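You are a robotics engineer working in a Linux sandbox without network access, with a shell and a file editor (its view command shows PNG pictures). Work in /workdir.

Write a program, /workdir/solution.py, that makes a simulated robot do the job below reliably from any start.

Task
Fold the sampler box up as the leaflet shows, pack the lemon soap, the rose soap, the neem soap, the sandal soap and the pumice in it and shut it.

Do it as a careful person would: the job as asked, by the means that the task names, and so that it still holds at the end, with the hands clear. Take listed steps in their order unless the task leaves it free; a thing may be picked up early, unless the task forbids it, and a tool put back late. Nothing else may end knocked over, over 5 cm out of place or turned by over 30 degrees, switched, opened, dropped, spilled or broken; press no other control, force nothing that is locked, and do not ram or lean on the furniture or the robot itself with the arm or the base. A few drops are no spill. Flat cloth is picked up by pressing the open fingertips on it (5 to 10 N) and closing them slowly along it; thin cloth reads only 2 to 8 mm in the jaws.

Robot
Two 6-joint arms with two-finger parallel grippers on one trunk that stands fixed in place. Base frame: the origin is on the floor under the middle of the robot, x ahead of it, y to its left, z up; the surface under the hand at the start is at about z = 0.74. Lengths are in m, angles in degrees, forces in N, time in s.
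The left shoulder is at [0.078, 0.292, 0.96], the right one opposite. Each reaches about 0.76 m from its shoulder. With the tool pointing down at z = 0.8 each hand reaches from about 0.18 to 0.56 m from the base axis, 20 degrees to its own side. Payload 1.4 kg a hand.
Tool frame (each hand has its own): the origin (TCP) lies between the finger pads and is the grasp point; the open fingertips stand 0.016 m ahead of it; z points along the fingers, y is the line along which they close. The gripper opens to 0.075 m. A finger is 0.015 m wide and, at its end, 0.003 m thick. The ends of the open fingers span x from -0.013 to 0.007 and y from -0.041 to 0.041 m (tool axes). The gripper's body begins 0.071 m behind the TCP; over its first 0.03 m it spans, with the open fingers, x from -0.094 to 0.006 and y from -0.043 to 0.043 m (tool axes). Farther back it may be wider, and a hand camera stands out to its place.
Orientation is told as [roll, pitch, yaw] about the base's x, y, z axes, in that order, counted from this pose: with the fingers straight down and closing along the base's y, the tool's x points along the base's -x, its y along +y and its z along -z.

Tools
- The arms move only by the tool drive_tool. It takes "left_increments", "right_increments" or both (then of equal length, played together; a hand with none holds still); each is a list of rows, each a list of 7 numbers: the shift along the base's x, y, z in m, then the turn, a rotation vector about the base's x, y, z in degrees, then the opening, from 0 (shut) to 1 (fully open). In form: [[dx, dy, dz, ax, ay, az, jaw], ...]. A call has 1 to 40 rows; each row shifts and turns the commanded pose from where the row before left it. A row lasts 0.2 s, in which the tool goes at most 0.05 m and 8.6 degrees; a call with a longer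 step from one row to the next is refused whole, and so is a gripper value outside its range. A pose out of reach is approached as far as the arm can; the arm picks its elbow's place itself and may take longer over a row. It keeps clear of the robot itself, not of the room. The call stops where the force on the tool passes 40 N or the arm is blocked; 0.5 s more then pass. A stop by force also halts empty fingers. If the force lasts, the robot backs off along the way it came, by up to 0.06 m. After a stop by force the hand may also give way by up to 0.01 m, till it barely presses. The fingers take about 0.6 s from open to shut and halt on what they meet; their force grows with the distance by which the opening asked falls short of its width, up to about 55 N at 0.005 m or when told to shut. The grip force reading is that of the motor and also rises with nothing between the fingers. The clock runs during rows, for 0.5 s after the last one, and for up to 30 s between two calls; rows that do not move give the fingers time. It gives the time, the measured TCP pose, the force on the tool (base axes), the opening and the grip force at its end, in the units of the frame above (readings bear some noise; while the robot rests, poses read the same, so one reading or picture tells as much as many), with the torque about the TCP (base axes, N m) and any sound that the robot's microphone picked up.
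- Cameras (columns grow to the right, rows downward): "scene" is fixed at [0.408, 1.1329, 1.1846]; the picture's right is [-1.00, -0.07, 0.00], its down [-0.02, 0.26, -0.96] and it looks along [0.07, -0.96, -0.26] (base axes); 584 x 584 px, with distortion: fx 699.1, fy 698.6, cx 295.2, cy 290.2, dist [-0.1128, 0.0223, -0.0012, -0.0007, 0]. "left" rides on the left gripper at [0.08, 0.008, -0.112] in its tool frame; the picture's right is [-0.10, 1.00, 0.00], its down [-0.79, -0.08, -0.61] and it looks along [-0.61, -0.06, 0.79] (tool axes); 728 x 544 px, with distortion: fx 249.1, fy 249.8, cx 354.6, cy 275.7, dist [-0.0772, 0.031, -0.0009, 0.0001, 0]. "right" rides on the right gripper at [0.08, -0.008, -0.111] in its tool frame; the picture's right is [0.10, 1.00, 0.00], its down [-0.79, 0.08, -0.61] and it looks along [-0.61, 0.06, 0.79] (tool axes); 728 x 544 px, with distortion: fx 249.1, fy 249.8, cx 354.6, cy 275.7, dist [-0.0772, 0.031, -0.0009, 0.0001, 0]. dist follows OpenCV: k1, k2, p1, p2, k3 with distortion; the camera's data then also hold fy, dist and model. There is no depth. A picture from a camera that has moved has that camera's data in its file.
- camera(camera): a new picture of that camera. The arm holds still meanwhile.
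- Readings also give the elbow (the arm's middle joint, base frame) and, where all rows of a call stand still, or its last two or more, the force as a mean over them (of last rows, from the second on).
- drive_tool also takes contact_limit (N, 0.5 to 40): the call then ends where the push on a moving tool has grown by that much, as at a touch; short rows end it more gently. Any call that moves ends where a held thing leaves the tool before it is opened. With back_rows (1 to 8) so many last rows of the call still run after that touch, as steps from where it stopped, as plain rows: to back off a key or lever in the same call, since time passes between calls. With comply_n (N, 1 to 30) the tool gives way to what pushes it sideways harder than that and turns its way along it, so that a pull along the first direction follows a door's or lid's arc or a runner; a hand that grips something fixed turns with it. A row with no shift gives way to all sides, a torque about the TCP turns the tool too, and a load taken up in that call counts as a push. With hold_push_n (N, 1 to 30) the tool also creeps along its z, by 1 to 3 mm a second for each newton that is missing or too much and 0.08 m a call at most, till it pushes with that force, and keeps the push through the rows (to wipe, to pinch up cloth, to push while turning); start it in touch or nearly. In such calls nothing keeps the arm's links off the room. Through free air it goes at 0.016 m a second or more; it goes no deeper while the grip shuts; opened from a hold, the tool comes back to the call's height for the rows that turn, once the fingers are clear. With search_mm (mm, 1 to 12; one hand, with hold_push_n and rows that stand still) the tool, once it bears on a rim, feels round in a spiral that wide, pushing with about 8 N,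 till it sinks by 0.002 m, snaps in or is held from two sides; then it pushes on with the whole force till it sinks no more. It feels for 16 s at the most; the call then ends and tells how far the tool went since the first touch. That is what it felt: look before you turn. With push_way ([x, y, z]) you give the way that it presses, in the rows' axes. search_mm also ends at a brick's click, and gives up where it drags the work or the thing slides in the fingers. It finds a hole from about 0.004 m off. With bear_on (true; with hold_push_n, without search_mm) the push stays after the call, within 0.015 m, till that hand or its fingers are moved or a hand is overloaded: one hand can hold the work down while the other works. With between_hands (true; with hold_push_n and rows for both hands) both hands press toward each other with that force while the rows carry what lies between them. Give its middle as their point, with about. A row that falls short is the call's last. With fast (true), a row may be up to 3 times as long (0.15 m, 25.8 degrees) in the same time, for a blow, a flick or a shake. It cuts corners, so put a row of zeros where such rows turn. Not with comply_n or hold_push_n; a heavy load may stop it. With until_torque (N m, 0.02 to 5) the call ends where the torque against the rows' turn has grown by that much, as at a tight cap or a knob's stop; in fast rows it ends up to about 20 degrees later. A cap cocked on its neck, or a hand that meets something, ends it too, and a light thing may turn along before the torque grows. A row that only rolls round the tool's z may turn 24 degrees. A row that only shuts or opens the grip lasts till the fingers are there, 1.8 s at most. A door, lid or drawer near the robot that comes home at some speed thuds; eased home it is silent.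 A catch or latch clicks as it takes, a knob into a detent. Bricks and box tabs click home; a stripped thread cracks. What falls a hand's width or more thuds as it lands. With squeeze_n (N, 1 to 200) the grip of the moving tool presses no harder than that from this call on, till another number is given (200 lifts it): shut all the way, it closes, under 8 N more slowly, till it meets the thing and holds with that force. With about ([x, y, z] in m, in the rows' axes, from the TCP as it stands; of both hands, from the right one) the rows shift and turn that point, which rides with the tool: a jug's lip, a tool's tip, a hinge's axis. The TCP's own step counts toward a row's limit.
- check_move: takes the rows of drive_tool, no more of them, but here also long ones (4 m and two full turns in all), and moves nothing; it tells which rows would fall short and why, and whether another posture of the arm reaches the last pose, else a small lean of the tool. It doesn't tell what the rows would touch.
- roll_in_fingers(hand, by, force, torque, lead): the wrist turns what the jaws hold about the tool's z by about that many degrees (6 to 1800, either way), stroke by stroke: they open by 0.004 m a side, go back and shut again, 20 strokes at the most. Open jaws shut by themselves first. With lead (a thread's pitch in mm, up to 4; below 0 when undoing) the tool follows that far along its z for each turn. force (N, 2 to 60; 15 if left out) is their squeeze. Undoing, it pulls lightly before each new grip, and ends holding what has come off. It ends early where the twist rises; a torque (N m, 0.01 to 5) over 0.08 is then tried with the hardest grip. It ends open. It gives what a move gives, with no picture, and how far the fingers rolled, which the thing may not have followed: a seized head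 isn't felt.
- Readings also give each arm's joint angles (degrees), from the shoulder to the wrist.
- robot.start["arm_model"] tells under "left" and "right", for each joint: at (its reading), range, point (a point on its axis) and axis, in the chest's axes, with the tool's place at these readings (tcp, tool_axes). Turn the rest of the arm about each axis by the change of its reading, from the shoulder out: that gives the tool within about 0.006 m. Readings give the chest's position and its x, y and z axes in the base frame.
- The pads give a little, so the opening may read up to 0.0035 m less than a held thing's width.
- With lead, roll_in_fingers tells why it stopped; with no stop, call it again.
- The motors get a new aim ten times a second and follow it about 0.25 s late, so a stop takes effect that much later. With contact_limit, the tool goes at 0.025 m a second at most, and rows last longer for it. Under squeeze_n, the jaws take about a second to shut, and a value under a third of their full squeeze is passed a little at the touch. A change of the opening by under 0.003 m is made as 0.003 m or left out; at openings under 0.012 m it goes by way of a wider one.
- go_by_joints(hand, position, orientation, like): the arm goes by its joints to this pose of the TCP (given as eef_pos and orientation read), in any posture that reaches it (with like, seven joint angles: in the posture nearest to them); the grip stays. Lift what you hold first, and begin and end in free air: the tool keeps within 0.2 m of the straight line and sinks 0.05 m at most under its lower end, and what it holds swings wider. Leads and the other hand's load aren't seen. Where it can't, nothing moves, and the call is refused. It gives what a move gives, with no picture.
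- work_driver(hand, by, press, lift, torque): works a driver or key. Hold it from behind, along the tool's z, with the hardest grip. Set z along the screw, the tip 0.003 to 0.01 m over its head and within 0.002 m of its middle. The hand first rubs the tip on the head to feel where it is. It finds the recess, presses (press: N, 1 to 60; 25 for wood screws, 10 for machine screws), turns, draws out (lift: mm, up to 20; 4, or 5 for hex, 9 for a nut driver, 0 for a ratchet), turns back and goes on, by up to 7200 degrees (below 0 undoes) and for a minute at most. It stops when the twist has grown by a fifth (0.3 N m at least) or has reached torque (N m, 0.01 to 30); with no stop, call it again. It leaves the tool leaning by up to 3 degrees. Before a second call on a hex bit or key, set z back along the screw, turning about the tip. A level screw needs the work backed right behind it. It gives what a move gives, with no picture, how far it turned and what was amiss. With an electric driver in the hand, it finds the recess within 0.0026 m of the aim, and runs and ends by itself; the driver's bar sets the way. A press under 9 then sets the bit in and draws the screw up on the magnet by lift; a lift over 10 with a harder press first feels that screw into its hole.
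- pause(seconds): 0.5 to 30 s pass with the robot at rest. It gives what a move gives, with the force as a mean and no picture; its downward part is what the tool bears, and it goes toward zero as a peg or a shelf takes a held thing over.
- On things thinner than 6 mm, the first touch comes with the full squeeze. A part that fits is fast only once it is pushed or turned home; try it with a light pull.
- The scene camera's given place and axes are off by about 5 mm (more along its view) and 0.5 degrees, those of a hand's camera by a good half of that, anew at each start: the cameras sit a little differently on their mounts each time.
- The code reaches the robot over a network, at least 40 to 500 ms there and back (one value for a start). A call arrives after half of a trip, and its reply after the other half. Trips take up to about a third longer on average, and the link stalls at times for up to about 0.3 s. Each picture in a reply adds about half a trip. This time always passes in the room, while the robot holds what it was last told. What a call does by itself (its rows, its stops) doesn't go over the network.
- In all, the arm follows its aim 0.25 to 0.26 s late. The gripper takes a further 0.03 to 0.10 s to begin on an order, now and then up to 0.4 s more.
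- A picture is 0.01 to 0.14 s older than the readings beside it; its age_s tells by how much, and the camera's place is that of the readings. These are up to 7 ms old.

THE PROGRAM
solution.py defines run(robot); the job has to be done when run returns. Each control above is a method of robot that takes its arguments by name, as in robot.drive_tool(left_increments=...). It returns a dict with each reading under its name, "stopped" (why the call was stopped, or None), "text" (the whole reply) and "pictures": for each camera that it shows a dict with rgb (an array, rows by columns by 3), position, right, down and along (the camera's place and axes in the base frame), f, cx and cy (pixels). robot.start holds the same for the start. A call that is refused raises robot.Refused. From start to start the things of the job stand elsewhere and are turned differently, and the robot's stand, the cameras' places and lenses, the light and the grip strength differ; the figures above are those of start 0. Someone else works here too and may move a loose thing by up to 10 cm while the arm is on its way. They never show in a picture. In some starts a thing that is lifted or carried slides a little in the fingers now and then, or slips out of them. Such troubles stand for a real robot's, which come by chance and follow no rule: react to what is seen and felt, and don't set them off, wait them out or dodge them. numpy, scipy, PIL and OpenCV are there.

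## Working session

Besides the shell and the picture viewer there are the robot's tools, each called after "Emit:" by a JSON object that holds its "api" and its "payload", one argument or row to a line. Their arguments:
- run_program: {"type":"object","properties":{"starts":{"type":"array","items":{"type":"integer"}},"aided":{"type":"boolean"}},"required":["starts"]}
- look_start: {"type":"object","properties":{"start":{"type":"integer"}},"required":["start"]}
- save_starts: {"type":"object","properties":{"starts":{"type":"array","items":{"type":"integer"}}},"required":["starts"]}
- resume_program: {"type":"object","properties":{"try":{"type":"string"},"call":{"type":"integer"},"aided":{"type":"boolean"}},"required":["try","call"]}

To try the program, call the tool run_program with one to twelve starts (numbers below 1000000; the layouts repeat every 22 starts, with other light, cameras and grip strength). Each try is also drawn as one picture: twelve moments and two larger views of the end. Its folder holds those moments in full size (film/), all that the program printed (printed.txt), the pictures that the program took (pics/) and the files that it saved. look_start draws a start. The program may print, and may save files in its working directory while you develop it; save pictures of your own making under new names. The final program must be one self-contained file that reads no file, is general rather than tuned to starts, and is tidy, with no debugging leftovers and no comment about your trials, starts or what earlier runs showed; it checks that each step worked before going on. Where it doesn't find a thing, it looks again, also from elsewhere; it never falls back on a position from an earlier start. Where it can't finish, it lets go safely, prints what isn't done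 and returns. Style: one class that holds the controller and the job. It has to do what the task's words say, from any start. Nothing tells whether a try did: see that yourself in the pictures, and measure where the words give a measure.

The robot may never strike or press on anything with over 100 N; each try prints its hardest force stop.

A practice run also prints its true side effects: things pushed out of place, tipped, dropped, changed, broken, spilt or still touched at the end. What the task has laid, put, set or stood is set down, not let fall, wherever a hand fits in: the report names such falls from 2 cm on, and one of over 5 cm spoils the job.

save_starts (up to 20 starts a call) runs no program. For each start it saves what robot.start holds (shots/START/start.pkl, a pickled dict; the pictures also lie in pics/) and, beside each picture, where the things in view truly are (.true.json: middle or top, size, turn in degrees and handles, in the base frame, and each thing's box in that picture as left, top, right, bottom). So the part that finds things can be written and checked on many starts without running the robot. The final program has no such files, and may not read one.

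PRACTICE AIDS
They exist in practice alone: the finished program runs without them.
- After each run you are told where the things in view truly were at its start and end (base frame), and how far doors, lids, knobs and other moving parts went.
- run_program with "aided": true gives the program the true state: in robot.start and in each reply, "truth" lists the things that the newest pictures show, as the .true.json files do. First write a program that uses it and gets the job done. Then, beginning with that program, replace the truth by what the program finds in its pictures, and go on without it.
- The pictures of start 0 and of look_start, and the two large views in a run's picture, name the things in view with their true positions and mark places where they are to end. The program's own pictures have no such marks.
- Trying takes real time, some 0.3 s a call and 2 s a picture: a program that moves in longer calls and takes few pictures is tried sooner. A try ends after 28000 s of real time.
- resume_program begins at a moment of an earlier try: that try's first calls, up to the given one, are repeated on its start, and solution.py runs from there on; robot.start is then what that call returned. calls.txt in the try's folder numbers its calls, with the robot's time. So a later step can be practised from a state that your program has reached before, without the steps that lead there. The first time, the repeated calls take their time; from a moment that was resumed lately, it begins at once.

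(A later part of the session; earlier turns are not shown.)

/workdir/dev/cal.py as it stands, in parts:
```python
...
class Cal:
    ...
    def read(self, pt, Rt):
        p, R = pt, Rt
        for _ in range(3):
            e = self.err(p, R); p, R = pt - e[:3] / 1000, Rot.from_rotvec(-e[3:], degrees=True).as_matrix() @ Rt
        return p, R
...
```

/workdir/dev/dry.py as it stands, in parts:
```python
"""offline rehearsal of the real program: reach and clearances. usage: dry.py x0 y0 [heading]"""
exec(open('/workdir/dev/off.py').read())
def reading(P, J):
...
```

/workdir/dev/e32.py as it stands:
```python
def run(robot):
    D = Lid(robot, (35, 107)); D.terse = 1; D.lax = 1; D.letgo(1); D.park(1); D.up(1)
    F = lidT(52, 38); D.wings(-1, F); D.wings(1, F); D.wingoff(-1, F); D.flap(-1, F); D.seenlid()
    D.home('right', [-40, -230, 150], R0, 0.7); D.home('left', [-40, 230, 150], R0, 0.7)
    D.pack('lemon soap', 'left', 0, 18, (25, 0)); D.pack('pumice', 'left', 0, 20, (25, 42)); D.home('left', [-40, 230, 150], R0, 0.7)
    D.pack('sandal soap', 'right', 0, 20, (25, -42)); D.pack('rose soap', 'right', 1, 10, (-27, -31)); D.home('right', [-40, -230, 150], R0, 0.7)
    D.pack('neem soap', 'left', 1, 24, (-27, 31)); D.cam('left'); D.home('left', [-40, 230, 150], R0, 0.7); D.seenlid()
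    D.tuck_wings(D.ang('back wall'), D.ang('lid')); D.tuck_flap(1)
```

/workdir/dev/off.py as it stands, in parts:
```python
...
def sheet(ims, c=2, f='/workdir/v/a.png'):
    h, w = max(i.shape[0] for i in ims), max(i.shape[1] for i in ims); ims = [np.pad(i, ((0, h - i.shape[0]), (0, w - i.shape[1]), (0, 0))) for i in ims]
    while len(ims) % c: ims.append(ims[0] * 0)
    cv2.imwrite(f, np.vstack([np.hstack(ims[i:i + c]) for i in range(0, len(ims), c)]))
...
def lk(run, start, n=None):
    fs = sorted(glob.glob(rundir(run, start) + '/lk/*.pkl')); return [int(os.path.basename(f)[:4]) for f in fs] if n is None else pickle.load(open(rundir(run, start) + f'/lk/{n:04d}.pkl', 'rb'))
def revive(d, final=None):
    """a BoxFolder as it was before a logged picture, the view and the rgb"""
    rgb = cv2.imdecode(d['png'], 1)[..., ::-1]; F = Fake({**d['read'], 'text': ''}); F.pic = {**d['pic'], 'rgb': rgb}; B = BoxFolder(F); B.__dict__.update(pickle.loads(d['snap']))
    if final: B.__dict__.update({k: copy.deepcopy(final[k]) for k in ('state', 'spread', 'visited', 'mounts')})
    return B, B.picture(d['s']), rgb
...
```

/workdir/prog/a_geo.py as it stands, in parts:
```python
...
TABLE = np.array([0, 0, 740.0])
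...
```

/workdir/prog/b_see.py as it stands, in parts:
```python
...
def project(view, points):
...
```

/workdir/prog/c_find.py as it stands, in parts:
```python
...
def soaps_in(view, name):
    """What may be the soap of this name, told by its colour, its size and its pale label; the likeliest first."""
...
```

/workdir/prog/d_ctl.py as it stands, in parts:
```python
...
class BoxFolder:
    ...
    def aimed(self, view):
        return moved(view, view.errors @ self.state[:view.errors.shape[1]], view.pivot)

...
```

```bash
cd /workdir && cat prog/d_ctl.py
```

```text
# ---------------------------------------------------------------- the robot and the job

# Where a point of the tool is to go, in the box's axes, and the force with which it is to push there.
Way = namedtuple('Way', 'place axes jaw point push', defaults=(PAD, None))
# A pose of the tool in the terms of the robot's readings.
Goal = namedtuple('Goal', 'p R jaw')
# How a hand takes a soap: by its ends or by its sides, and how well it can.
Grip = namedtuple('Grip', 'ease s name by_ends yaw pitch')
# The soaps' places in the box, and whether the hand holds them by their ends there.
SLOTS = [(25, 43, False), (25, -43, False), (25, 0, False), (-27, 33, True), (-27, -33, True)]
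BLANK = np.vstack(SLABS)
# The folds of the open box, as it stands to be packed.
OPEN_BOX = [90, 81, 99, 40, 25, 58] + 2 * [90, 90, 90, 100]
CAMERA_MODES = {0: slice(20, 26), 1: slice(26, 43), -1: slice(43, 60)}
LOCAL_ERROR = vec(2, 2, 1.5, 0.25, 0.25, 0.25)
PLAY = vec(0.5, 0.5, 0.4, 0.15, 0.15, 0.12)
FRONT_EDGE = vec(-65.5, 0, 1)


def likeness(a, b):
    """How alike the arm's local errors are at two sets of joint angles."""
    return np.exp(-0.5 * ((np.array(a)[:, None] - np.array(b)) ** 2).sum(2) / 25 ** 2)


def within_limits(s, goal, point):
    """The goal, turned about a point of the tool as far as it takes to keep the wrist within reach and range."""
    for _ in range(8):
        q = inverse(s, goal.p, goal.R)[0]
        excess = q - np.clip(q, JOINT_LOW + 1.5, JOINT_HIGH - 1.5)
        excess[3] += np.sign(q[3]) * np.clip(33 - q[2], 0, 6)
        if np.abs(excess[3:]).max() < 0.2:
            break
        R = forward(s, q - excess * (0, 0, 0, 0.35, 1, 1))[1]
        goal = Goal(goal.p + (goal.R - R) @ point, R, goal.jaw)
    return goal


def shifted(way, x=0, y=0, z=0):
    return way._replace(place=way.place + vec(x, y, z), push=None)


def backed(way, by):
    return shifted(way, *(-by * way.axes[:, 2]))


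def on(frame, way):
    """A way point given in a frame of its own, in the box's axes."""
    origin, R = frame
    push = None if way.push is None else R @ way.push
    return way._replace(place=origin + R @ way.place, axes=R @ way.axes, push=push)


def side_grip(s, u, pitch, above=0):
    return Way(vec(u, s * 81.5, 23 + above), upright(0, pitch), 34)


def wing_grip(s, frame, fold=0, jaw=0, out=0, along=62, lean=50, upright_by=0, under=0):
    """The hand at a wing that is folded so far; out < -12 takes it over the crease, onto the lid itself."""
    R = Rx(s * fold)
    place = vec(along, s * 77, -under) + R @ (0, s * (12 + out), 0)
    return on(frame, Way(place, R @ Ry(90 - upright_by) @ sideways(s, lean), jaw))


def flap_grip(s, frame, fold=0, jaw=0, out=0):
    R = Ry(90 - fold) @ sideways(s, 55)
    return on(frame, Way(119.2 * EX + Ry(-fold) @ (12, s * 48, 0) - out * R[:, 2], R, jaw))


class BoxFolder:
    """Keeps one joint estimate of the box's pose and folds and of the arms' and cameras' errors, and works by it."""

    def __init__(self, robot):
        self.robot, self.reading = robot, robot.start
        self.mishaps = RuntimeError, ValueError, KeyError, robot.Refused
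        self.goal = {s: Goal(*self.read_pose(s), min(75, self.width(s))) for s in SIDES}
        self.state = np.r_[400, np.zeros(59)]
        self.spread = np.diag(np.r_[np.ones(6), np.full(14, 0.5), 5, 5, 5, 0.5, 0.5, 0.5, np.ones(34)] ** 2)
        self.visited = {s: SimpleNamespace(q=[], columns=[], whiten=None) for s in SIDES}
        self.mounts, self.recent = {s: [] for s in SIDES}, []
        self.origin, self.axes = vec(400, 0, 0), np.eye(3)
        self.soaps, self.packed, self.held, self.missed = {}, {}, {}, Counter()
        self.laid_aside, self.tackled, self.nudged, self.signs = Counter(), Counter(), Counter(), []
        self.near_edge = self.left_edge = self.clutter = self.work_y = None
        self.far, self.clicks, self.locked = 1, 0, False

    # ------------------------------------------------------------ readings and estimates

    def call(self, tool, **arguments):
        reply = getattr(self.robot, tool)(**arguments)
        if tool != 'camera':
            self.reading = reply
        self.clicks += reply['text'].partition('heard:')[2].count('click')
        return reply

    def read_pose(self, s):
        R = Rotation.from_euler('xyz', self.reading[HAND[s] + '_orientation'], degrees=True).as_matrix()
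        return np.array(self.reading[HAND[s] + '_eef_pos']) * 1000 - TABLE, R @ DOWN

    def width(self, s):
        return self.reading[HAND[s] + '_gripper_width'] * 1000

    def error_map(self, s, q):
        """The matrix that gives a tool's pose error from the state, and the share of it that no picture has told."""
        M = np.zeros((6, len(self.state)))
        M[:, CAMERA_MODES[s]] = error_modes(s, q)
        visited = self.visited[s]
        if not visited.q:
            return M, 1.0
        weights = visited.whiten @ likeness(visited.q, [q])[:, 0]
        M[:, visited.columns] = np.kron(weights, np.diag(LOCAL_ERROR))
        return M, max(0, 1 - weights @ weights)

    def visit(self, s, q):
        """Adds the local error at a new posture to the state."""
        if self.error_map(s, q)[1] > 0.08:
            visited = self.visited[s]
            visited.q.append(q)
            visited.columns += range(len(self.state), len(self.state) + 6)
            visited.whiten = np.linalg.inv(np.linalg.cholesky(likeness(visited.q, visited.q)))
            self.state, self.spread = np.r_[self.state, np.zeros(6)], block_diag(self.spread, np.eye(6))

    def true_pose(self, s, p, R):
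        error = self.error_map(s, inverse(s, p, R)[0])[0] @ self.state
        return p + error[:3], turn(error[3:]) @ R

    def tip(self, s, point=PAD):
        """Where a point of the tool is, in the box's axes."""
        p, R = self.true_pose(s, *self.read_pose(s))
        return self.axes.T @ (p + R @ point - self.origin)

    def arm(self, s, q=None, jaw=None):
        q = inverse(s, *self.read_pose(s))[0] if q is None else q
        return arm_solids(s, q, *self.true_pose(s, *forward(s, q)), self.width(s) if jaw is None else jaw)

    def angle(self, *fold):
        return self.state[5 + FOLDS.index(fold if len(fold) > 1 else fold[0])]

    def sure(self, fold):
        return fold == 'base' or self.spread[(5 + FOLDS.index(fold),) * 2] < 16.1

    def folded(self, fold, least):
        return self.sure(fold) and self.angle(fold) > least

    def reset(self, i, value, sigma):
        self.state[i], self.spread[i], self.spread[:, i] = value, 0, 0
        self.spread[i, i], self.recent = sigma ** 2, []

    def expect(self, fold, angle, sigma):
        self.reset(5 + FOLDS.index(fold), angle, sigma)

    def doubt(self, shift=3, heading=2, lean=0.4):
        """The box has been touched: it lies on the table, about where it was."""
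        for i, sigma in ((0, shift), (1, shift), (5, heading)):
            self.spread[i, i] += sigma ** 2
        for i, sigma in ((2, lean), (3, lean), (4, lean)):
            self.reset(i, 0, sigma)

    def reframe(self):
        """Lays the box's axes where the tray stands, or would stand if it weren't tipped over its front edge."""
        self.axes = Rz(self.state[5])
        self.origin = (self.state[:3] + self.axes @ (Ry(self.state[4]) @ FRONT_EDGE - FRONT_EDGE)) * (1, 1, 0)

    # ------------------------------------------------------------ looking

    def picture(self, s):
        """A new picture of a hand's camera, or of the scene camera (s = 0), with what is known of its error."""
        name = HAND.get(s, 'scene')
        view = make_view(self.call('camera', camera=name)['pictures'][name])
        view.pivot, view.noise = view.eye, 0.3 * PLAY
        view.errors = np.eye(len(self.state))[CAMERA_MODES[0]]
        if s:
            view.pivot, R = self.read_pose(s)
            if self.width(s) > 70 and len(self.mounts[s]) < 9:
                offset = find_fingertips(view, view.pivot, R, self.width(s))
                self.mounts[s] += [offset] if offset is not None and np.abs(offset).max() < 12 else []
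            if self.mounts[s]:
                view.eye = view.eye - R @ np.median(self.mounts[s], 0)
            q = inverse(s, view.pivot, R)[0]
            self.visit(s, q)
            view.errors, untold = self.error_map(s, q)
            view.noise = np.sqrt(PLAY ** 2 + untold * LOCAL_ERROR ** 2)
        aimed = self.aimed(view)
        screen_off(aimed, BEAM_FRONT, 3)
        for hand in SIDES:
            solids = self.arm(hand)
            margin = 1 if hand == s else 6 if len(self.visited[hand].q) > 2 else 20
            screen_off(aimed, solids[:-5] if hand == s else solids, margin)
        return view

    def aimed(self, view):
        return moved(view, view.errors @ self.state[:view.errors.shape[1]], view.pivot)

    def fit(self, view):
        """The estimate as it would be after a picture, and how well the picture's edges match each panel."""
        G = np.vstack([np.eye(20, len(self.state)), view.errors])
        prior, spread = G @ self.state, G @ self.spread @ G.T + np.diag(np.r_[np.full(20, 0.02), view.noise] ** 2)
        found, information, hits, shown = track(view, view.pivot, prior, spread, [self.aimed(v) for v in self.recent])
        stiffness = np.linalg.inv(spread)
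        gain = self.spread @ G.T @ stiffness
        spread = self.spread - gain @ (spread - np.linalg.inv(information)) @ gain.T
        return SimpleNamespace(state=self.state + gain @ (found - prior), spread=(spread + spread.T) / 2, hits=hits,
                               shown=shown, surprise=(found - prior) @ stiffness @ (found - prior))

    def learn(self, view):
        """Takes in what a picture tells of the box. False where the box isn't where it was expected."""
        view.fit = fit = self.fit(view)
        amiss = np.flatnonzero(fit.hits[1:] < 0.4 * fit.shown[1:] - 2.5) + 1
        worst = amiss[np.argsort((fit.hits - fit.shown)[amiss])].tolist()
        for suspects in (worst[:1], worst[1:2], worst)[:len(worst) * (fit.hits.sum() > 30)]:
            spread = self.spread
            self.spread = spread.copy()
            for k in np.flatnonzero(CARRIED[:, suspects].any(1)):
                self.spread[5 + k, 5 + k] += (45 if k in suspects else 3) ** 2
            again, self.spread = self.fit(view), spread
            if again.hits.sum() > fit.hits.sum() + 8:
                view.fit = fit = again
                break
        if fit.hits.sum() < max(20, 0.7 * fit.shown.sum()) or fit.surprise > 90:
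            return False
        self.state, self.spread, self.recent = fit.state, fit.spread, self.recent[-2:] + [view]
        return True

    def recover(self, view, headings):
        """Looks for the box all over a picture, as after someone has moved it."""
        before = self.state.copy(), self.spread.copy()
        found, score = search_box(self.aimed(view), self.state, headings)
        if score > 0.2:
            for i, sigma in enumerate((10, 12, 0.5, 0.5, 0.5, 4)):
                self.reset(i, found[i], sigma)
            if self.learn(view) and view.fit.hits.sum() > 40:
                return True
        self.state, self.spread = before
        return False

    def find_lid(self, view):
        """Looks for the lid at all its angles: first by the box's silhouette, then by its edges."""
        def matched(angles, sigma=3.9):
            self.expect('back', angles[0], sigma)
            self.expect('lid', angles[1], sigma)
            return self.fit(view).hits.sum()

        back, lid, doubt = lid_by_silhouette(self.aimed(view), self.state)
        if doubt < 12:
            near = [(min(back + a, 90), lid - 1.5 * a + b) for a in (0, -6, 6, -12, 12) for b in (0, -6, 6)]
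            matched(max(near, key=matched))

    def look(self, s):
        """Updates the estimate from a new picture, and gives that picture if the box was found in it."""
        view = self.picture(s)
        lid_lost = self.locked and not (self.sure('back') and self.sure('lid'))
        for _ in range(2):
            origin, before = self.origin, (self.state.copy(), self.spread.copy())
            if lid_lost:
                self.find_lid(view)
            if not (self.learn(view) or self.recover(view, self.state[5] + np.arange(-42, 43, 6))):
                self.state, self.spread = before
                return None
            self.reframe()
            if not lid_lost or np.linalg.norm(self.origin - origin) < 8:
                break
        return view

    # ------------------------------------------------------------ moving

    def way_to(self, place, R, jaw, point=PAD):
        """A way point that is given in the robot's axes."""
        return Way(self.axes.T @ (place - self.origin), self.axes.T @ R, jaw, point)

    def pose(self, s, way):
        """What a hand's readings are when it is at a way point."""
        wanted = self.axes @ way.axes
        place = self.origin + self.axes @ np.array(way.place, float) - wanted @ way.point
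        p, R = place, wanted
        for _ in range(3):
            error = self.error_map(s, inverse(s, p, R)[0])[0] @ self.state
            p, R = place - error[:3], turn(-error[3:]) @ wanted
        return Goal(p, R, way.jaw)

    def aim(self, s, way):
        """The goal that takes a hand to a way point."""
        if isinstance(way, Goal):
            return within_limits(s, way, PAD)
        return self.pushing(s, within_limits(s, self.pose(s, way), way.point), way.push, way.point)

    def pushing(self, s, goal, force, point=PAD):
        """The goal beyond this one at which the soft joints exert a force (in the box's axes) there."""
        q, margin = inverse(s, goal.p, goal.R)
        if force is None or margin < -10:
            return goal
        give = jacobian(s, q, point)[0] @ (self.axes @ np.array(force, float)) / JOINT_STIFFNESS
        return Goal(*forward(s, q + np.degrees(give)), goal.jaw)

    def move(self, paths, step=30, swing=7, **options):
        """Takes the hands along their paths together, in rows of at most step mm and swing degrees."""
        paths = {s: [self.aim(s, way) for way in ways] for s, ways in paths.items()}
        rows, at, leads_to = {s: [] for s in paths}, {s: self.goal[s] for s in paths}, []
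        for i in range(max(map(len, paths.values()))):
            to = {s: path[min(i, len(path) - 1)] for s, path in paths.items()}
            legs = {s: np.r_[to[s].p - at[s].p, turn_of(to[s].R @ at[s].R.T)] for s in paths}
            count = max(math.ceil(max(np.linalg.norm(leg[:3]) / step, np.linalg.norm(leg[3:]) / swing, 0.5))
                        for leg in legs.values())
            for s, leg in legs.items():
                jaws = np.clip(np.linspace(at[s].jaw, to[s].jaw, count + 1)[1:] / 75, 0, 1)
                rows[s] += [np.r_[leg[:3] / 1000 / count, leg[3:] / count, jaw].tolist() for jaw in jaws]
            at, leads_to = to, leads_to + count * [i]
        for first in range(0, len(leads_to), 40):
            reply = self.call('drive_tool', **{HAND[s] + '_increments': rows[s][first:first + 40] for s in rows},
                              **options)
            short = [s for s in SIDES if reply['stopped'] or f'{HAND[s]} hand out of reach' in reply['text']]
            if short:
                break
        self.goal.update(at)
        for s in short:
            self.goal[s] = Goal(*self.read_pose(s), self.goal[s].jaw)
        emptied = re.search(r'row (\d+) \((\w+) hand.*left the tool', reply['stopped'] or '')
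        if emptied:
            row, hand = first + int(emptied[1]) - 1, 1 if emptied[2] == 'left' else -1
            self.soaps.pop(self.held.pop(hand, None), None)
            # Open fingers that slide off the card were not meant to hold it.
            if hand in rows and rows[hand][row][6] > 0.1:
                self.goal.update({s: self.goal[s]._replace(jaw=75 * rows[s][row][6]) for s in rows})
                rest = {s: path[leads_to[row]:] or path[-1:] for s, path in paths.items()}
                return self.move(rest, step, swing, **options)
        if reply['stopped']:
            raise RuntimeError(reply['stopped'])
        if any(np.linalg.norm(self.goal[s].p - at[s].p) > 10 for s in short if s in at):
            raise RuntimeError('a hand could not reach its place')

    def pause(self, seconds):
        self.call('pause', seconds=seconds)

    def rise(self, s, by, jaw=None):
        goal = self.goal[s]
        self.move({s: [Goal(goal.p + by * EZ, goal.R, goal.jaw if jaw is None else jaw)]})

    def things(self, but=None):
        """The box's panels and the soaps that lie on the table."""
        lying = self.soaps.keys() - self.packed.keys() - {but, *self.held.values()}
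        return box_solids(self.state) + [soap_corners(self.soaps[name]) for name in lying]

    def room(self, s, q, jaw, obstacles):
        """How much nearer than wanted a hand at q comes to the box, the robot or what stands on the table."""
        solids = self.arm(s, q, jaw)
        as_read = arm_solids(s, q, *forward(s, q), jaw)
        load = [cuboid((-32, 32), (-32, 32), (-12, 18)) + solids[0].mean(0) - 8 * EZ] if s in self.held else []
        return vec(clearance(solids + load, obstacles.box, 15), clearance(solids, obstacles.arm, 25),
                   clearance(as_read, obstacles.robot, 18), min(45, *(solid[:, 2].min() for solid in solids + load)))

    def plan(self, s, goal):
        """Joint angles along a path to the goal that keeps clear of everything."""
        other = inverse(-s, *self.read_pose(-s))[0]
        obstacles = SimpleNamespace(box=self.things(), arm=self.arm(-s) + [BEAM],
                                    robot=arm_solids(-s, other, *forward(-s, other), self.width(-s)) + [BEAM])
        jaw, ends = max(goal.jaw, self.width(s)), [self.goal[s], goal]
        start, end = [inverse(s, e.p, e.R)[0] for e in ends]
        rooms, lack = [self.room(s, q, jaw, obstacles) for q in (start, end)], {}

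        def leg(a, b):
            far = np.linalg.norm(forward(s, a)[0] - forward(s, b)[0])
            return np.linspace(a, b, 2 + int(max(np.abs(b - a).max() / 7, far / 40)))[1:]

        def lack_at(q):
            # A path may be as cramped as its ends are, but it may graze the box only near them.
            wanted, p = np.minimum(*rooms), forward(s, q)[0]
            wanted[0] = max(wanted[0], min(10, *(room[0] + 0.15 * math.dist(p, e.p) for room, e in zip(rooms, ends))))
            return (wanted - 2 - self.room(s, q, jaw, obstacles)).max()

        def lack_on(a, b):
            if (*a, *b) not in lack:
                lack[(*a, *b)] = max(map(lack_at, np.linspace(a, b, 2 * len(leg(a, b)) + 1)[1:]))
            return lack[(*a, *b)]

        vias = []
        for e in ends:
            ways = [45 * EZ, -50 * e.R[:, 2], 100 * EZ, vec(0, s * 90, 30), vec(0, s * 140, 90), vec(-40, s * 60, 90)]
            vias.append([q for q, margin in (inverse(s, e.p + way, e.R) for way in ways) if margin > 1])
        routes = [[]] + [[q] for q in vias[0] + vias[1]] + [[a, b] for a in vias[0] for b in vias[1]]
        routes = [list(zip([start] + route, route + [end])) for route in routes]
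        routes.sort(key=lambda route: sum(len(leg(a, b)) for a, b in route))
        best = next((route for route in routes if all(lack_on(a, b) <= 0 for a, b in route)), None)
        best = best or min(routes, key=lambda route: max(lack_on(a, b) for a, b in route))
        return [q for a, b in best for q in leg(a, b)]

    def travel(self, s, way):
        """Takes a hand through free air to a way point, and lets it come to rest."""
        goal = self.aim(s, way)
        if inverse(s, goal.p, goal.R)[1] < -2:
            raise RuntimeError('a place is out of reach')
        if goal.jaw < self.goal[s].jaw - 10:
            self.rise(s, 0, goal.jaw)
        self.move({s: [Goal(*forward(s, q), goal.jaw) for q in self.plan(s, goal)] + [goal]}, step=48, swing=8.4)
        p, R = self.read_pose(s)
        if np.linalg.norm(p - goal.p) > 5 or np.linalg.norm(turn_of(R @ goal.R.T)) > 3:
            self.goal[s] = Goal(p, R, goal.jaw)
            self.move({s: [goal]})

    def park(self, s, beside=None):
        """Takes a hand out of the way, to its own side of the box and of another place."""
        out = min(380, s * self.origin[1] + 290)
        out = out if beside is None else np.clip(s * beside[1] + 290, out, 500)
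        place = vec(280, s * out, 150 + 0.7 * max(0, out - 380))
        if np.linalg.norm(self.goal[s].p - place) > 40:
            self.travel(s, Goal(place, upright(s * 25, 0, -s * 70), 75))

    def servo(self, paths, **options):
        """Moves as move does, then makes up for what the hands fell short under the load."""
        self.move(paths, **options)
        ends = {s: path[-1] for s, path in paths.items()}
        lags = {s: np.clip((way.place - self.tip(s, way.point)) * (1.1, 1, 0.8), -8, 8) for s, way in ends.items()}
        self.move({s: [way._replace(place=way.place + lags[s])] for s, way in ends.items()}, **options)

    def approach(self, s, way):
        """Takes a hand to a way point near its work, and makes sure from there of where the box is."""
        self.travel(s, way)
        origin, heading = self.origin, self.state[5]
        if not self.look(s):
            raise RuntimeError('the box is not to be seen')
        if np.linalg.norm(self.origin - origin) > 25 or abs(self.state[5] - heading) > 8:
            raise RuntimeError('the box has been moved')

    def inspect(self, s):
        """Looks at the box, first with this hand, until all its folds are known."""
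        for hand, u, lean in ((s, 0, 10), (-s, 0, 10), (s, -50, 25), (-s, -50, 25)):
            self.park(-hand)
            self.travel(hand, Way(vec(u, hand * 30, 110), sideways(hand, lean), 75))
            if (self.look(hand) or self.look_about()) and all(self.sure(fold) for fold in FOLDS):
                return

    def look_about(self):
        """Looks for a box that isn't where it was expected: from high above, then with the scene camera."""
        s = self.hover(self.origin, 210)
        if self.look(s):
            return True
        self.park(s)
        return bool(self.look(0))

    def repeat(self, done, step):
        for _ in range(3):
            if not done():
                step()
        if not done():
            raise RuntimeError('a fold does not stay')
```

```bash
cd /workdir && cat prog/h_job.py; cat dev/off.py; cat dev/harness.py; cat dev/x10.py; ls runs/117_start80 runs/117_start80/lk runs/117_start80/ck
```

```text
    def press_lid(self):
        """Presses the lid's front edge down with two fingertips."""
        s, way = -self.far, Way(vec(-35, 0, 49), upright(), 60)
        self.park(-s)
        self.approach(s, shifted(way, z=90))
        self.expect('lid', 92, 6)
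        self.move({s: [shifted(way, z=30), shifted(way, z=10), way._replace(push=-3 * EZ)]}, step=6)
        self.pause(3)
        self.move({s: [shifted(way, z=12)]}, step=3)
        self.rise(s, 80)
        self.inspect(s)

    # ------------------------------------------------------------ the job

    def let_go(self):
        """Sets down what the hands hold, opens them and draws them back."""
        for s in SIDES:
            goal = Goal(*self.read_pose(s), 0)
            with suppress(*self.mishaps):
                if self.held.get(s) and self.width(s) > 12:
                    self.move({s: [goal._replace(p=goal.p + (8 - self.tip(s)[2]) * EZ)]}, contact_limit=8)
            self.soaps.pop(self.held.pop(s, None), None)
            with suppress(*self.mishaps):
                if self.tip(s)[2] < 200 and np.abs(self.tip(s)[:2]).max() < 200 or self.tip(s)[2] < 60:
                    self.unpinch(s, max(self.width(s) + 12, 25 * (self.width(s) > 1.2)))
        self.doubt(6, 3, 1)
        if self.locked:
            self.expect_lid(self.angle('back'), self.angle('lid'), 15)

    def achieve(self, what, done, act, tries=4):
        """Acts until a step is seen to be done, and tells whether it is."""
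        for _ in range(tries):
            try:
                self.fetch_tray()
                if done():
                    return True
                act()
            except self.mishaps as trouble:
                print(f'Trouble while trying to {what}: {trouble}')
                self.let_go()
                with suppress(*self.mishaps):
                    self.inspect(-self.far)
        return done()

    def steps(self):
        """The job: for each step what it is, how to tell that it is done, and how to do it."""
        yield 'find the box', lambda: self.work_y is not None, self.survey
        yield 'make room', lambda: len(self.soaps) == len(SOAPS) and not self.ill_placed(), self.clear_way, 20
        for s in SIDES:
            yield f'fold the {HAND[s]} side up', lambda: self.folded(('side', s), 83), lambda: self.raise_side(s)
        for end in SIDES:
            for s in SIDES:
                yield (f"fold the {HAND[s]} {'back' if end > 0 else 'front'} ear in",
                       lambda: self.folded(('ear', s, end), 78), lambda: self.fold_ear(s, end))
        yield 'crease the front wall', lambda: self.folded('front', 11), self.crease_front
        yield 'lock the front wall', lambda: self.locked, self.lock_front
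        yield 'fold the lid', lambda: all(map(self.wing_in, SIDES)) and self.folded('flap', 40), self.fold_lid
        yield ('pack the soaps and the pumice',
               lambda: len(self.packed) == len(SOAPS) and not self.jutting(), self.pack_next, 28)
        yield 'shut the lid', lambda: self.lid_down(165), self.shut_lid
        yield 'press the lid home', lambda: self.lid_down(176), self.press_lid

    def work(self):
        steps = self.steps()
        for step in steps:
            if not self.achieve(*step):
                print('Not done:', '; '.join(what for what, *_ in (step, *steps)))
                break
        for s in SIDES:
            with suppress(*self.mishaps):
                self.park(s)


def run(robot):
    BoxFolder(robot).work()
"""offline helpers for the real program"""
import pickle, glob, json, time, os, sys, copy
exec(''.join(open(f).read() for f in sorted(glob.glob('/workdir/prog/[a-y]_*.py'))))
np.set_printoptions(precision=1, suppress=True, linewidth=220)
TN = {'front wall': 'front', 'wall top': 'top', 'inner wall': 'inner', 'back wall': 'back', 'lid': 'lid', 'lid flap': 'flap'}
for _s in SIDES: TN.update({f'{HAND[_s]} side': ('side', _s), f'{HAND[_s]} front ear': ('ear', _s, -1), f'{HAND[_s]} back ear': ('ear', _s, 1), f'{HAND[_s]} lid wing': ('wing', _s)})
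AB = ['', 'F', 'T', 'I', 'B', 'L', 'P', 'sl', 'fl', 'bl', 'wl', 'sr', 'fr', 'br', 'wr']
def rundir(n, start='*'): return sorted(glob.glob('/workdir/runs/*'))[-1] if n == 'last' else glob.glob(f'/workdir/runs/{int(n):03d}_start{start}')[0]
def png_for(d, meta):
    for f in glob.glob(d + '/pics/*.json'):
        j = json.load(open(f))
        if np.allclose(j.get('position', 9), meta['position'], atol=2e-4) and abs(j.get('age_s', 0) - meta.get('age_s', 0)) < 1e-6: return f[:-5] + '.png'
class Fake:
    class Refused(Exception): pass
    def __init__(s, read): s.start = read
    def camera(s, camera): return {'pictures': {camera: s.pic}, 'text': ''}
def overlay(B, view, rgb, k=2, state=None):
    a = B.aimed(view); im = cv2.resize(np.ascontiguousarray(rgb[..., ::-1]), None, fx=k, fy=k, interpolation=cv2.INTER_CUBIC)
    m = cv2.resize(np.isfinite(view.screen).astype(np.uint8), None, fx=k, fy=k); cv2.drawContours(im, cv2.findContours(m, cv2.RETR_LIST, 1)[0], -1, (120, 60, 0), 1)
    e = seen_edges(a, B.state if state is None else state, np.ones(len(EDGES.panel), bool))
    for p, o in zip(e.pixel, e.outline): cv2.circle(im, tuple(np.round(((p + 0.5) * k - 0.5) * 16).astype(int)), 20, (0, 0, 255) if o else (0, 255, 0), -1, cv2.LINE_AA, 4)
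    return im
def sheet(ims, c=2, f='/workdir/v/a.png'):
    h, w = max(i.shape[0] for i in ims), max(i.shape[1] for i in ims); ims = [np.pad(i, ((0, h - i.shape[0]), (0, w - i.shape[1]), (0, 0))) for i in ims]
    while len(ims) % c: ims.append(ims[0] * 0)
    cv2.imwrite(f, np.vstack([np.hstack(ims[i:i + c]) for i in range(0, len(ims), c)]))
import types; sys.modules['sol'] = types.ModuleType('sol'); sys.modules['sol'].Goal = Goal; sys.modules['sol'].Way = Way
def lk(run, start, n=None):
    fs = sorted(glob.glob(rundir(run, start) + '/lk/*.pkl')); return [int(os.path.basename(f)[:4]) for f in fs] if n is None else pickle.load(open(rundir(run, start) + f'/lk/{n:04d}.pkl', 'rb'))
def revive(d, final=None):
    """a BoxFolder as it was before a logged picture, the view and the rgb"""
    rgb = cv2.imdecode(d['png'], 1)[..., ::-1]; F = Fake({**d['read'], 'text': ''}); F.pic = {**d['pic'], 'rgb': rgb}; B = BoxFolder(F); B.__dict__.update(pickle.loads(d['snap']))
    if final: B.__dict__.update({k: copy.deepcopy(final[k]) for k in ('state', 'spread', 'visited', 'mounts')})
    return B, B.picture(d['s']), rgb
def ck(run, start, n=None):
    fs = sorted(glob.glob(rundir(run, start) + '/ck/*.pkl'), key=lambda f: int(os.path.basename(f)[:-4])); return pickle.load(open(fs[-1] if n is None else rundir(run, start) + f'/ck/{n}.pkl', 'rb'))


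# ================================================================ development harness
import pickle, time, sys, glob, traceback, os
AB = ['', 'F', 'T', 'I', 'B', 'L', 'P', 'sl', 'fl', 'bl', 'wl', 'sr', 'fr', 'br', 'wr']
TN = {'front wall': 'front', 'wall top': 'top', 'inner wall': 'inner', 'back wall': 'back', 'lid': 'lid', 'lid flap': 'flap'}
for _s in SIDES: TN.update({f'{HAND[_s]} side': ('side', _s), f'{HAND[_s]} front ear': ('ear', _s, -1), f'{HAND[_s]} back ear': ('ear', _s, 1), f'{HAND[_s]} lid wing': ('wing', _s)})
class Stop(BaseException): pass
import types; sys.modules['sol'] = types.ModuleType('sol'); sys.modules['sol'].Goal = Goal; sys.modules['sol'].Way = Way; Goal.__module__ = Way.__module__ = 'sol'
class Dev(BoxFolder):
    def __init__(self, robot):
        super().__init__(robot); self.n = 0; self.T = {}; self.tb = None; self.ts = {}; self.np = 0; self.fresh = set(); self.note(robot.start)
        if RESUME and robot.start.get("clock", 0) > 5:
            self.__dict__.update(pickle.load(open(glob.glob(f'/workdir/runs/{RESUME[0]}*')[0] + f'/ck/{RESUME[1]}.pkl', 'rb'))); self.np = self.j = 0
        self.out = open('log.txt', 'w', buffering=1); os.makedirs('ck', exist_ok=True); os.makedirs('lk', exist_ok=True)
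    def say(self, *a): print(f"#{self.n} t{self.reading.get('clock', 0):.0f}", *a, file=self.out)
    def note(self, r):
        self.fresh = set()
        for t in r.get('truth') or []:
            n = t['name'].replace('sampler box ', '')
            if n in TN: self.T[AB[FOLDS.index(TN[n])]] = t['now']; self.fresh.add(AB[FOLDS.index(TN[n])])
            elif n == 'sampler box': self.tb = t
            elif n in SOAPS: self.ts[n] = t
    def truth(self, est=False):
        s = ''
        if self.tb:
            c = np.array(self.tb['centre'][:2]) * 1000; h = wrap(self.tb['yaw'] + 90)
            s = f"[{c[0]:.0f},{c[1]:.0f},{h:.0f}" + (f" t{self.tb['tilt']}" if self.tb.get('tilt') else '') + (f" e{self.state[0] - c[0]:+.0f},{self.state[1] - c[1]:+.0f},{wrap(self.state[5] - h):+.1f}" if est else '') + ']'
        for k, a in enumerate(AB):
            if not a: continue
            t, e, sg = self.T.get(a, 0), self.state[5 + k], math.sqrt(self.spread[5 + k, 5 + k])
            if getattr(self, 'locked', 0) and a not in 'B L P wl wr'.split(): continue
            if est and (abs(t) > 1.5 or abs(e) > 1.5): s += f" {a}{t:.0f}{'' if a in self.fresh else '~'}" + (f"({e:.0f}{'?' * (sg > 4.01)})" if abs(e - t) > 3 or sg > 4.01 else '')
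            elif abs(t) > 1.5 and a in self.fresh: s += f" {a}{t:.0f}"
        return s
    def where(self):
        f = sys._getframe(2); w = []
        while f:
            if f.f_code.co_name not in ('call', 'move', 'run', 'achieve', 'logged', 'placed', 'experiment', 'travel', 'rise', 'work', '<lambda>', '<listcomp>', '<module>', 'look', 'picture', 'pause') and f.f_code.co_filename == run.__code__.co_filename: w.append(f'{f.f_code.co_name}:{f.f_lineno - f.f_code.co_firstlineno}')
            f = f.f_back
        return '<'.join(w[:2])
    def call(self, tool, **a):
        r = super().call(tool, **a); self.n += 1; self.note(r)
        extra = ' | '.join(l for l in r['text'].split('\n') if l and not l.startswith(('left_', 'right_', 'chest', 'clock', 'left joints', 'right joints', 'truth')))
        if tool == 'camera': self.np += 1; self.pic = r['pictures'][a['camera']]
        else:
            hs = [s for s in SIDES if HAND[s] + '_increments' in a]; F = lambda v: ','.join('%.0f' % x for x in v)
            self.say(self.where(), *[f"{HAND[s][0]}@{F(self.tip(s))} w{self.width(s):.1f}{(' g%.0f' % r[HAND[s] + '_grip_force']) * (r[HAND[s] + '_grip_force'] > 4)} F{F(self.axes.T @ r[HAND[s] + '_wrist_force'])}" for s in hs], self.truth(), '!' + extra[:260] if extra or r['stopped'] else '')
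        return r
    def picture(self, s):
        snap = pickle.dumps({k: v for k, v in self.__dict__.items() if k in ('state', 'spread', 'visited', 'mounts', 'origin', 'axes', 'soaps', 'held', 'T', 'tb', 'ts', 'goal')})
        v = super().picture(s); self.lastview = v
        pickle.dump(dict(s=s, snap=snap, read={k: x for k, x in self.reading.items() if k not in ('pictures', 'truth')}, pic={k: x for k, x in self.pic.items() if k != 'rgb'}, T=self.T, tb=self.tb, ts=self.ts, where=self.where(), png=cv2.imencode('.png', np.asarray(self.pic['rgb'])[..., ::-1])[1]), open(f'lk/{self.n:04d}.pkl', 'wb'))
        return v
    def look(self, s):
        t0 = time.process_time(); v = super().look(s); w = self.lastview.fit
        self.say(self.where(), 'LOOK', HAND.get(s, 'scene'), 'ok' if v else 'LOST', f'{w.hits.sum():.0f}/{w.shown.sum():.0f} s{w.surprise:.0f} {time.process_time() - t0:.1f}s', self.truth(True)); return v
    def achieve(self, what, done, act, tries=4):
        self.k = getattr(self, 'k', 0); self.j = getattr(self, 'j', 0) + 1
        if self.j <= self.k: return True
        if what.startswith(getattr(experiment, 'stop', '@')): raise Stop
        def logged():
            self.check(); self.say('=====', what, self.truth(True))
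            if hasattr(experiment, 'before'): experiment.before(self, what)
            try: act()
            except Exception as e: self.say('TROUBLE', repr(e), '' if isinstance(e, RuntimeError) else traceback.format_exc()); self.troubles = getattr(self, 'troubles', 0) + 1; raise
        ok = super().achieve(what, done, logged, min(tries, getattr(experiment, 'tries', 99)) if tries == 4 else tries); self.k = self.j if ok else self.k; return ok
    def spot(self, s, name, *others):
        o = super().spot(s, name, *others); t = self.ts.get(name); w = self.lastview.fit
        self.say(self.where(), 'SPOT', name, f'box {w.hits.sum():.0f}/{w.shown.sum():.0f}', o and f'm{o.match:.2f} {o.place[:2].round()} {o.yaw:.0f} h{o.size[2]:.0f}', t and f"true {np.round(np.array(t['centre']) * 1000 - TABLE)} {wrap(t['yaw'], 180):.0f}", self.packed.get(name, ''), self.truth(True)); return o
    def plan(self, s, goal):
        qs = super().plan(s, goal); jaw = max(goal.jaw, self.width(s)); ob = SimpleNamespace(box=self.things(), arm=[], robot=[])
        c = [self.room(s, q, jaw, ob)[0] for q in [inverse(s, self.goal[s].p, self.goal[s].R)[0]] + qs]
        if min(c) < 8: self.say(self.where(), 'TIGHT', ' '.join('%.0f' % x for x in c))
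        return qs
    def map_table(self, views):
        super().map_table(views); self.say('MAP', f'near {self.near_edge:.0f} left {self.left_edge:.0f} y {self.work_y}', [self.stage_x(k, self.work_y) for k in ('walls', 'front', 'lid')], self.in_the_way(self.work_y), len(self.soaps))
    def check(self):
        pickle.dump({k: ({a: b for a, b in v.items() if a != 'pictures'} if k == 'reading' else v) for k, v in self.__dict__.items() if k not in ('robot', 'mishaps', 'out', 'pic', 'lastview', 'j', 'recent') and not callable(v)}, open(f'ck/{self.n}.pkl', 'wb'))
def run(robot):
    D = Dev(robot)
    try: experiment(D)
    except Stop: pass
    except Exception: D.say('EXC', traceback.format_exc()); print(traceback.format_exc()[-300:])
    D.check(); D.say('END', D.truth(True))
def experiment(D):
    D.work()
runs/117_start80:
calls.txt
ck
film
film.png
lk
log.txt
pics
printed.txt
solution.py

runs/117_start80/ck:
0.pkl
132.pkl
175.pkl
218.pkl
261.pkl
27.pkl
304.pkl
346.pkl
38.pkl
389.pkl
432.pkl
46.pkl
475.pkl
518.pkl
561.pkl
604.pkl
647.pkl
687.pkl
730.pkl
774.pkl
819.pkl
89.pkl

runs/117_start80/lk:
0001.pkl
0002.pkl
0003.pkl
0004.pkl
0007.pkl
0009.pkl
0011.pkl
0013.pkl
0015.pkl
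0018.pkl
0020.pkl
0022.pkl
0024.pkl
0026.pkl
0027.pkl
0029.pkl
0038.pkl
0041.pkl
0046.pkl
0047.pkl
0050.pkl
0052.pkl
0055.pkl
0058.pkl
0061.pkl
0063.pkl
0066.pkl
0068.pkl
0071.pkl
0074.pkl
0077.pkl
0079.pkl
0082.pkl
0083.pkl
0086.pkl
0089.pkl
0090.pkl
0093.pkl
0095.pkl
0098.pkl
0101.pkl
0104.pkl
0106.pkl
0109.pkl
0111.pkl
0114.pkl
0117.pkl
0120.pkl
0122.pkl
0125.pkl
0126.pkl
0129.pkl
0132.pkl
0133.pkl
0136.pkl
0138.pkl
0141.pkl
0144.pkl
0147.pkl
0149.pkl
0152.pkl
0154.pkl
0157.pkl
0160.pkl
0163.pkl
0165.pkl
0168.pkl
0169.pkl
0172.pkl
0175.pkl
0176.pkl
0179.pkl
0181.pkl
0184.pkl
0187.pkl
0190.pkl
0192.pkl
0195.pkl
0197.pkl
0200.pkl
0203.pkl
0206.pkl
0208.pkl
0211.pkl
0212.pkl
0215.pkl
0218.pkl
0219.pkl
0222.pkl
0224.pkl
0227.pkl
0230.pkl
0233.pkl
0235.pkl
0238.pkl
0240.pkl
0243.pkl
0246.pkl
0249.pkl
0251.pkl
0254.pkl
0255.pkl
0258.pkl
0261.pkl
0262.pkl
0265.pkl
0267.pkl
0270.pkl
0273.pkl
0276.pkl
0278.pkl
0281.pkl
0283.pkl
0286.pkl
0289.pkl
0292.pkl
0294.pkl
0297.pkl
0298.pkl
0301.pkl
0304.pkl
0305.pkl
0308.pkl
0310.pkl
0313.pkl
0316.pkl
0319.pkl
0321.pkl
0324.pkl
0326.pkl
0328.pkl
0331.pkl
0334.pkl
0336.pkl
0339.pkl
0340.pkl
0343.pkl
0346.pkl
0347.pkl
0350.pkl
0352.pkl
0355.pkl
0358.pkl
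0361.pkl
0363.pkl
0366.pkl
0368.pkl
0371.pkl
0374.pkl
0377.pkl
0379.pkl
0382.pkl
0383.pkl
0386.pkl
0389.pkl
0390.pkl
0393.pkl
0395.pkl
0398.pkl
0401.pkl
0404.pkl
0406.pkl
0409.pkl
0411.pkl
0414.pkl
0417.pkl
0420.pkl
0422.pkl
0425.pkl
0426.pkl
0429.pkl
0432.pkl
0433.pkl
0436.pkl
0438.pkl
0441.pkl
0444.pkl
0447.pkl
0449.pkl
0452.pkl
0454.pkl
0457.pkl
0460.pkl
0463.pkl
0465.pkl
0468.pkl
0469.pkl
0472.pkl
0475.pkl
0476.pkl
0479.pkl
0481.pkl
0484.pkl
0487.pkl
0490.pkl
0492.pkl
0495.pkl
0497.pkl
0500.pkl
0503.pkl
0506.pkl
0508.pkl
0511.pkl
0512.pkl
0515.pkl
0518.pkl
0519.pkl
0522.pkl
0524.pkl
0527.pkl
0530.pkl
0533.pkl
0535.pkl
0538.pkl
0540.pkl
0543.pkl
0546.pkl
0549.pkl
0551.pkl
0554.pkl
0555.pkl
0558.pkl
0561.pkl
0562.pkl
0565.pkl
0567.pkl
0570.pkl
0573.pkl
0576.pkl
0578.pkl
0581.pkl
0583.pkl
0586.pkl
0589.pkl
0592.pkl
0594.pkl
0597.pkl
0598.pkl
0601.pkl
0604.pkl
0605.pkl
0608.pkl
0610.pkl
0613.pkl
0616.pkl
0619.pkl
0621.pkl
0624.pkl
0626.pkl
0629.pkl
0632.pkl
0635.pkl
0637.pkl
0640.pkl
0641.pkl
0644.pkl
0647.pkl
0648.pkl
0651.pkl
0653.pkl
0656.pkl
0659.pkl
0662.pkl
0664.pkl
0667.pkl
0669.pkl
0672.pkl
0675.pkl
0677.pkl
0680.pkl
0681.pkl
0684.pkl
0687.pkl
0688.pkl
0691.pkl
0693.pkl
0696.pkl
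0699.pkl
0702.pkl
0704.pkl
0707.pkl
0709.pkl
0712.pkl
0715.pkl
0718.pkl
0720.pkl
0723.pkl
0724.pkl
0727.pkl
0730.pkl
0731.pkl
0734.pkl
0736.pkl
0739.pkl
0742.pkl
0745.pkl
0747.pkl
0750.pkl
0752.pkl
0755.pkl
0758.pkl
0762.pkl
0764.pkl
0767.pkl
0768.pkl
0771.pkl
0774.pkl
0775.pkl
0778.pkl
0780.pkl
0783.pkl
0786.pkl
0789.pkl
0791.pkl
0794.pkl
0796.pkl
0799.pkl
0802.pkl
0805.pkl
0807.pkl
0810.pkl
0811.pkl
0815.pkl
0818.pkl
```

```bash
cd /workdir && grep -n "" runs/117_start80/log.txt | sed -n '28,75p' | cut -c1-260; cat > /tmp/q1.py <<'E'
exec(open('/workdir/dev/off.py').read())
ims=[]
for n in (41,46,50,52,55,58,61,63,66):
    d=lk(117,80,n); B,v,rgb=revive(d); a=B.aimed(v)
    f=soaps_in(a,'lemon soap')
    print(n,d['s'],d['where'],[(np.round(o.place),round(o.yaw),o.size[2],round(o.match,2),round(o.blur,2),o.whole,o.likely) for o in f[:4]])
    t=d['ts']['lemon soap']; c=np.array(t['centre'])*1000-TABLE
    (x,y)=project(a,c[None])[0][0].astype(int)
    im=np.ascontiguousarray(rgb[...,::-1]); x0,y0=max(0,x-80),max(0,y-60)
    cr=im[y0:y0+120,x0:x0+160]
    if cr.size: 
        cr=cv2.resize(cr,None,fx=3,fy=3,interpolation=cv2.INTER_CUBIC); cv2.putText(cr,str(n),(5,20),0,0.7,(0,0,255),2); ims.append(cr)
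sheet(ims,3)
E
python3 /tmp/q1.py
```

```text
28:#27 t37 MAP near 264 left 188 y -95.0 [np.float64(370.6516752929043), 398, 378] ['neem soap'] 5
29:#27 t37 ===== make room [453,-155,-10 e+2,-10,-0.5]
30:#28 t43 pick:5<shift_soap:13 l@86,190,62 w74.9 F-2,1,-0 [453,-155,-10] 
31:#29 t43 pick:6<shift_soap:13 SPOT neem soap box 183/183 m0.90 [573.   6.] -60 h18 true [569.  17.   9.] -59  [453,-155,-10 e+2,-10,-0.5]
32:#30 t45 pick:13<shift_soap:13 l@86,189,28 w49.7 F0,-0,0 [453,-155,-10] 
33:#31 t46 pick:14<shift_soap:13 l@86,189,5 w49.7 F-1,0,1 [453,-155,-10] 
34:#32 t48 pick:15<shift_soap:13 l@87,188,4 w33.5 g16 F2,-1,1 [453,-155,-10] 
35:#33 t50 pick:19<shift_soap:13 l@86,189,34 w33.5 g16 F-2,-0,-0 [453,-155,-10] 
36:#34 t53 put:4<shift_soap:14 l@-64,312,34 w33.5 g16 F1,-0,-0 [453,-155,-10] 
37:#35 t54 put:10<shift_soap:14 l@-64,311,15 w33.5 g16 F1,-1,1 [453,-155,-10] 
38:#36 t55 put:11<shift_soap:14 l@-64,310,3 w33.5 g16 F-0,-0,0 [453,-155,-10] 
39:#37 t58 put:14<shift_soap:14 l@-62,311,82 w74.5 F-0,0,-1 [453,-155,-10] 
40:#38 t58 put:17<shift_soap:14 SPOT neem soap box 134/134 m0.92 [444. 151.] -0 h18 true [439. 159.   9.] 0  [453,-155,-10 e+2,-10,-0.5]
41:#38 t58 ===== make room [453,-155,-10 e+2,-10,-0.5]
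42:#39 t64 park:6<slide_soap:18 l@-243,402,129 w74.5 F-0,0,-1 [453,-155,-10] 
43:#40 t68 slide_soap:19<shift_soap:10 r@174,177,70 w74.9 F-1,-1,-0 [453,-155,-10] 
44:#41 t68 slide_soap:20<shift_soap:10 SPOT lemon soap box 56/66 m0.95 [715.  -1.] -34 h18 true [709.  11.   9.] -33  [453,-155,-10 e+2,-9,-0.5]
45:#42 t71 drag_soap:3<slide_soap:22 r@170,176,66 w0.0 g42 F2,-0,0 [453,-155,-10] 
46:#43 t72 drag_soap:4<slide_soap:22 r@226,213,38 w0.0 g42 F3,1,0 [453,-155,-10] 
47:#44 t78 drag_soap:5<slide_soap:22 r@170,141,21 w0.0 g42 F-1,-0,1 [453,-155,-10] 
48:#45 t80 drag_soap:7<slide_soap:22 r@122,108,68 w74.5 F2,1,-1 [453,-155,-10] 
49:#46 t80 slide_soap:27<shift_soap:10 SPOT lemon soap box 114/116 None true [696. -10.  17.] -33  [453,-155,-10 e+3,-9,-0.5]
50:#46 t80 ===== make room [453,-155,-10 e+3,-9,-0.5]
51:#47 t80 seek:3<find_soaps:3 SPOT lemon soap box 208/208 None true [696. -10.  17.] -33  [453,-155,-10 e+3,-9,-0.5]
52:#48 t85 park:6<hover:7 r@-134,-243,134 w74.5 F1,-1,-1 [453,-155,-10] 
53:#49 t88 hover:8<<genexpr>:0 l@-62,310,111 w74.5 F-0,0,0 [453,-155,-10] 
54:#50 t88 <genexpr>:0<seek:5 SPOT lemon soap box 133/133 None true [696. -10.  17.] -33  [453,-155,-10 e+2,-9,-0.5]
55:#51 t90 hover:8<seek:3 l@-165,322,209 w74.5 F2,-1,0 [453,-155,-10] 
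56:#52 t90 seek:3<find_soaps:3 SPOT lemon soap box 133/133 None true [696. -10.  17.] -33  [453,-155,-10 e+2,-10,-0.5]
57:#53 t94 park:6<hover:7 l@-239,381,130 w74.5 F1,0,1 [453,-155,-10] 
58:#54 t98 hover:8<<genexpr>:0 r@-14,24,110 w74.5 F-1,-1,-0 [453,-155,-10] 
59:#55 t98 <genexpr>:0<seek:5 SPOT lemon soap box 186/195 None true [696. -10.  17.] -33  [453,-155,-10 e+2,-9,-0.5]
60:#56 t101 park:6<hover:7 l@-213,245,131 w74.5 F-1,-0,-0 [453,-155,-10] 
61:#57 t103 hover:8<seek:3 r@-94,-61,208 w74.5 F1,-0,0 [453,-155,-10] 
62:#58 t103 seek:3<find_soaps:3 SPOT lemon soap box 206/208 None true [696. -10.  17.] -33  [453,-155,-10 e+2,-9,-0.5]
63:#59 t108 park:6<hover:7 r@-134,-242,136 w74.5 F-1,1,-0 [453,-155,-10] 
64:#60 t111 hover:8<<genexpr>:0 l@-64,291,111 w74.5 F-0,1,0 [453,-155,-10] 
65:#61 t111 <genexpr>:0<seek:5 SPOT lemon soap box 146/146 None true [696. -10.  17.] -33  [453,-155,-10 e+2,-9,-0.5]
66:#62 t114 hover:8<seek:3 l@-78,240,209 w74.5 F0,0,-0 [453,-155,-10] 
67:#63 t114 seek:3<find_soaps:3 SPOT lemon soap box 185/185 None true [696. -10.  17.] -33  [453,-155,-10 e+2,-9,-0.5]
68:#64 t117 park:6<hover:7 l@-238,384,130 w74.5 F1,1,-1 [453,-155,-10] 
69:#65 t122 hover:8<<genexpr>:0 r@-14,25,109 w74.5 F-2,-1,0 [453,-155,-10] 
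70:#66 t122 <genexpr>:0<seek:5 SPOT lemon soap box 187/197 None true [696. -10.  17.] -33  [453,-155,-10 e+2,-10,-0.5]
71:#67 t124 hover:8<seek:3 r@-47,70,207 w74.5 F-1,0,-1 [453,-155,-10] 
72:#68 t124 seek:3<find_soaps:3 SPOT lemon soap box 185/192 None true [696. -10.  17.] -33  [453,-155,-10 e+2,-9,-0.5]
73:#69 t129 park:6<hover:7 r@-136,-242,135 w74.5 F1,0,1 [453,-155,-10] 
74:#70 t132 hover:8<<genexpr>:0 l@-66,287,112 w74.5 F-2,1,1 [453,-155,-10] 
75:#71 t132 <genexpr>:0<seek:5 SPOT lemon soap box 149/150 None true [696. -10.  17.] -33  [453,-155,-10 e+2,-9,-0.5]
41 -1 spot:2<spot:1 [(array([722.,   1.,   9.]), -33, np.float64(18.0), np.float64(0.95), np.float64(0.86), np.True_, np.True_)]
46 -1 spot:2<spot:1 [(array([757.,  30.,   9.]), -62, np.float64(18.0), np.float64(0.57), np.float64(1.2), np.True_, np.False_)]
50 1 spot:2<spot:1 [(array([717., -23.,   9.]), -33, np.float64(18.0), np.float64(0.51), np.float64(1.91), np.True_, np.False_)]
52 1 spot:2<spot:1 [(array([719., -23.,   9.]), -33, np.float64(18.0), np.float64(0.53), np.float64(2.48), np.True_, np.False_)]
55 -1 spot:2<spot:1 [(array([757.,   3.,   9.]), -42, np.float64(18.0), np.float64(0.63), np.float64(1.85), np.True_, np.False_)]
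58 -1 spot:2<spot:1 [(array([751.,   2.,   9.]), -46, np.float64(18.0), np.float64(0.64), np.float64(2.44), np.True_, np.False_)]
61 1 spot:2<spot:1 [(array([719., -20.,   9.]), -31, np.float64(18.0), np.float64(0.52), np.float64(1.92), np.True_, np.False_)]
63 1 spot:2<spot:1 [(array([726., -24.,   9.]), -36, np.float64(18.0), np.float64(0.53), np.float64(2.09), np.True_, np.False_)]
66 -1 spot:2<spot:1 [(array([720., -12.,   9.]), -64, np.float64(18.0), np.float64(0.38), np.float64(1.84), np.True_, np.False_)]
```

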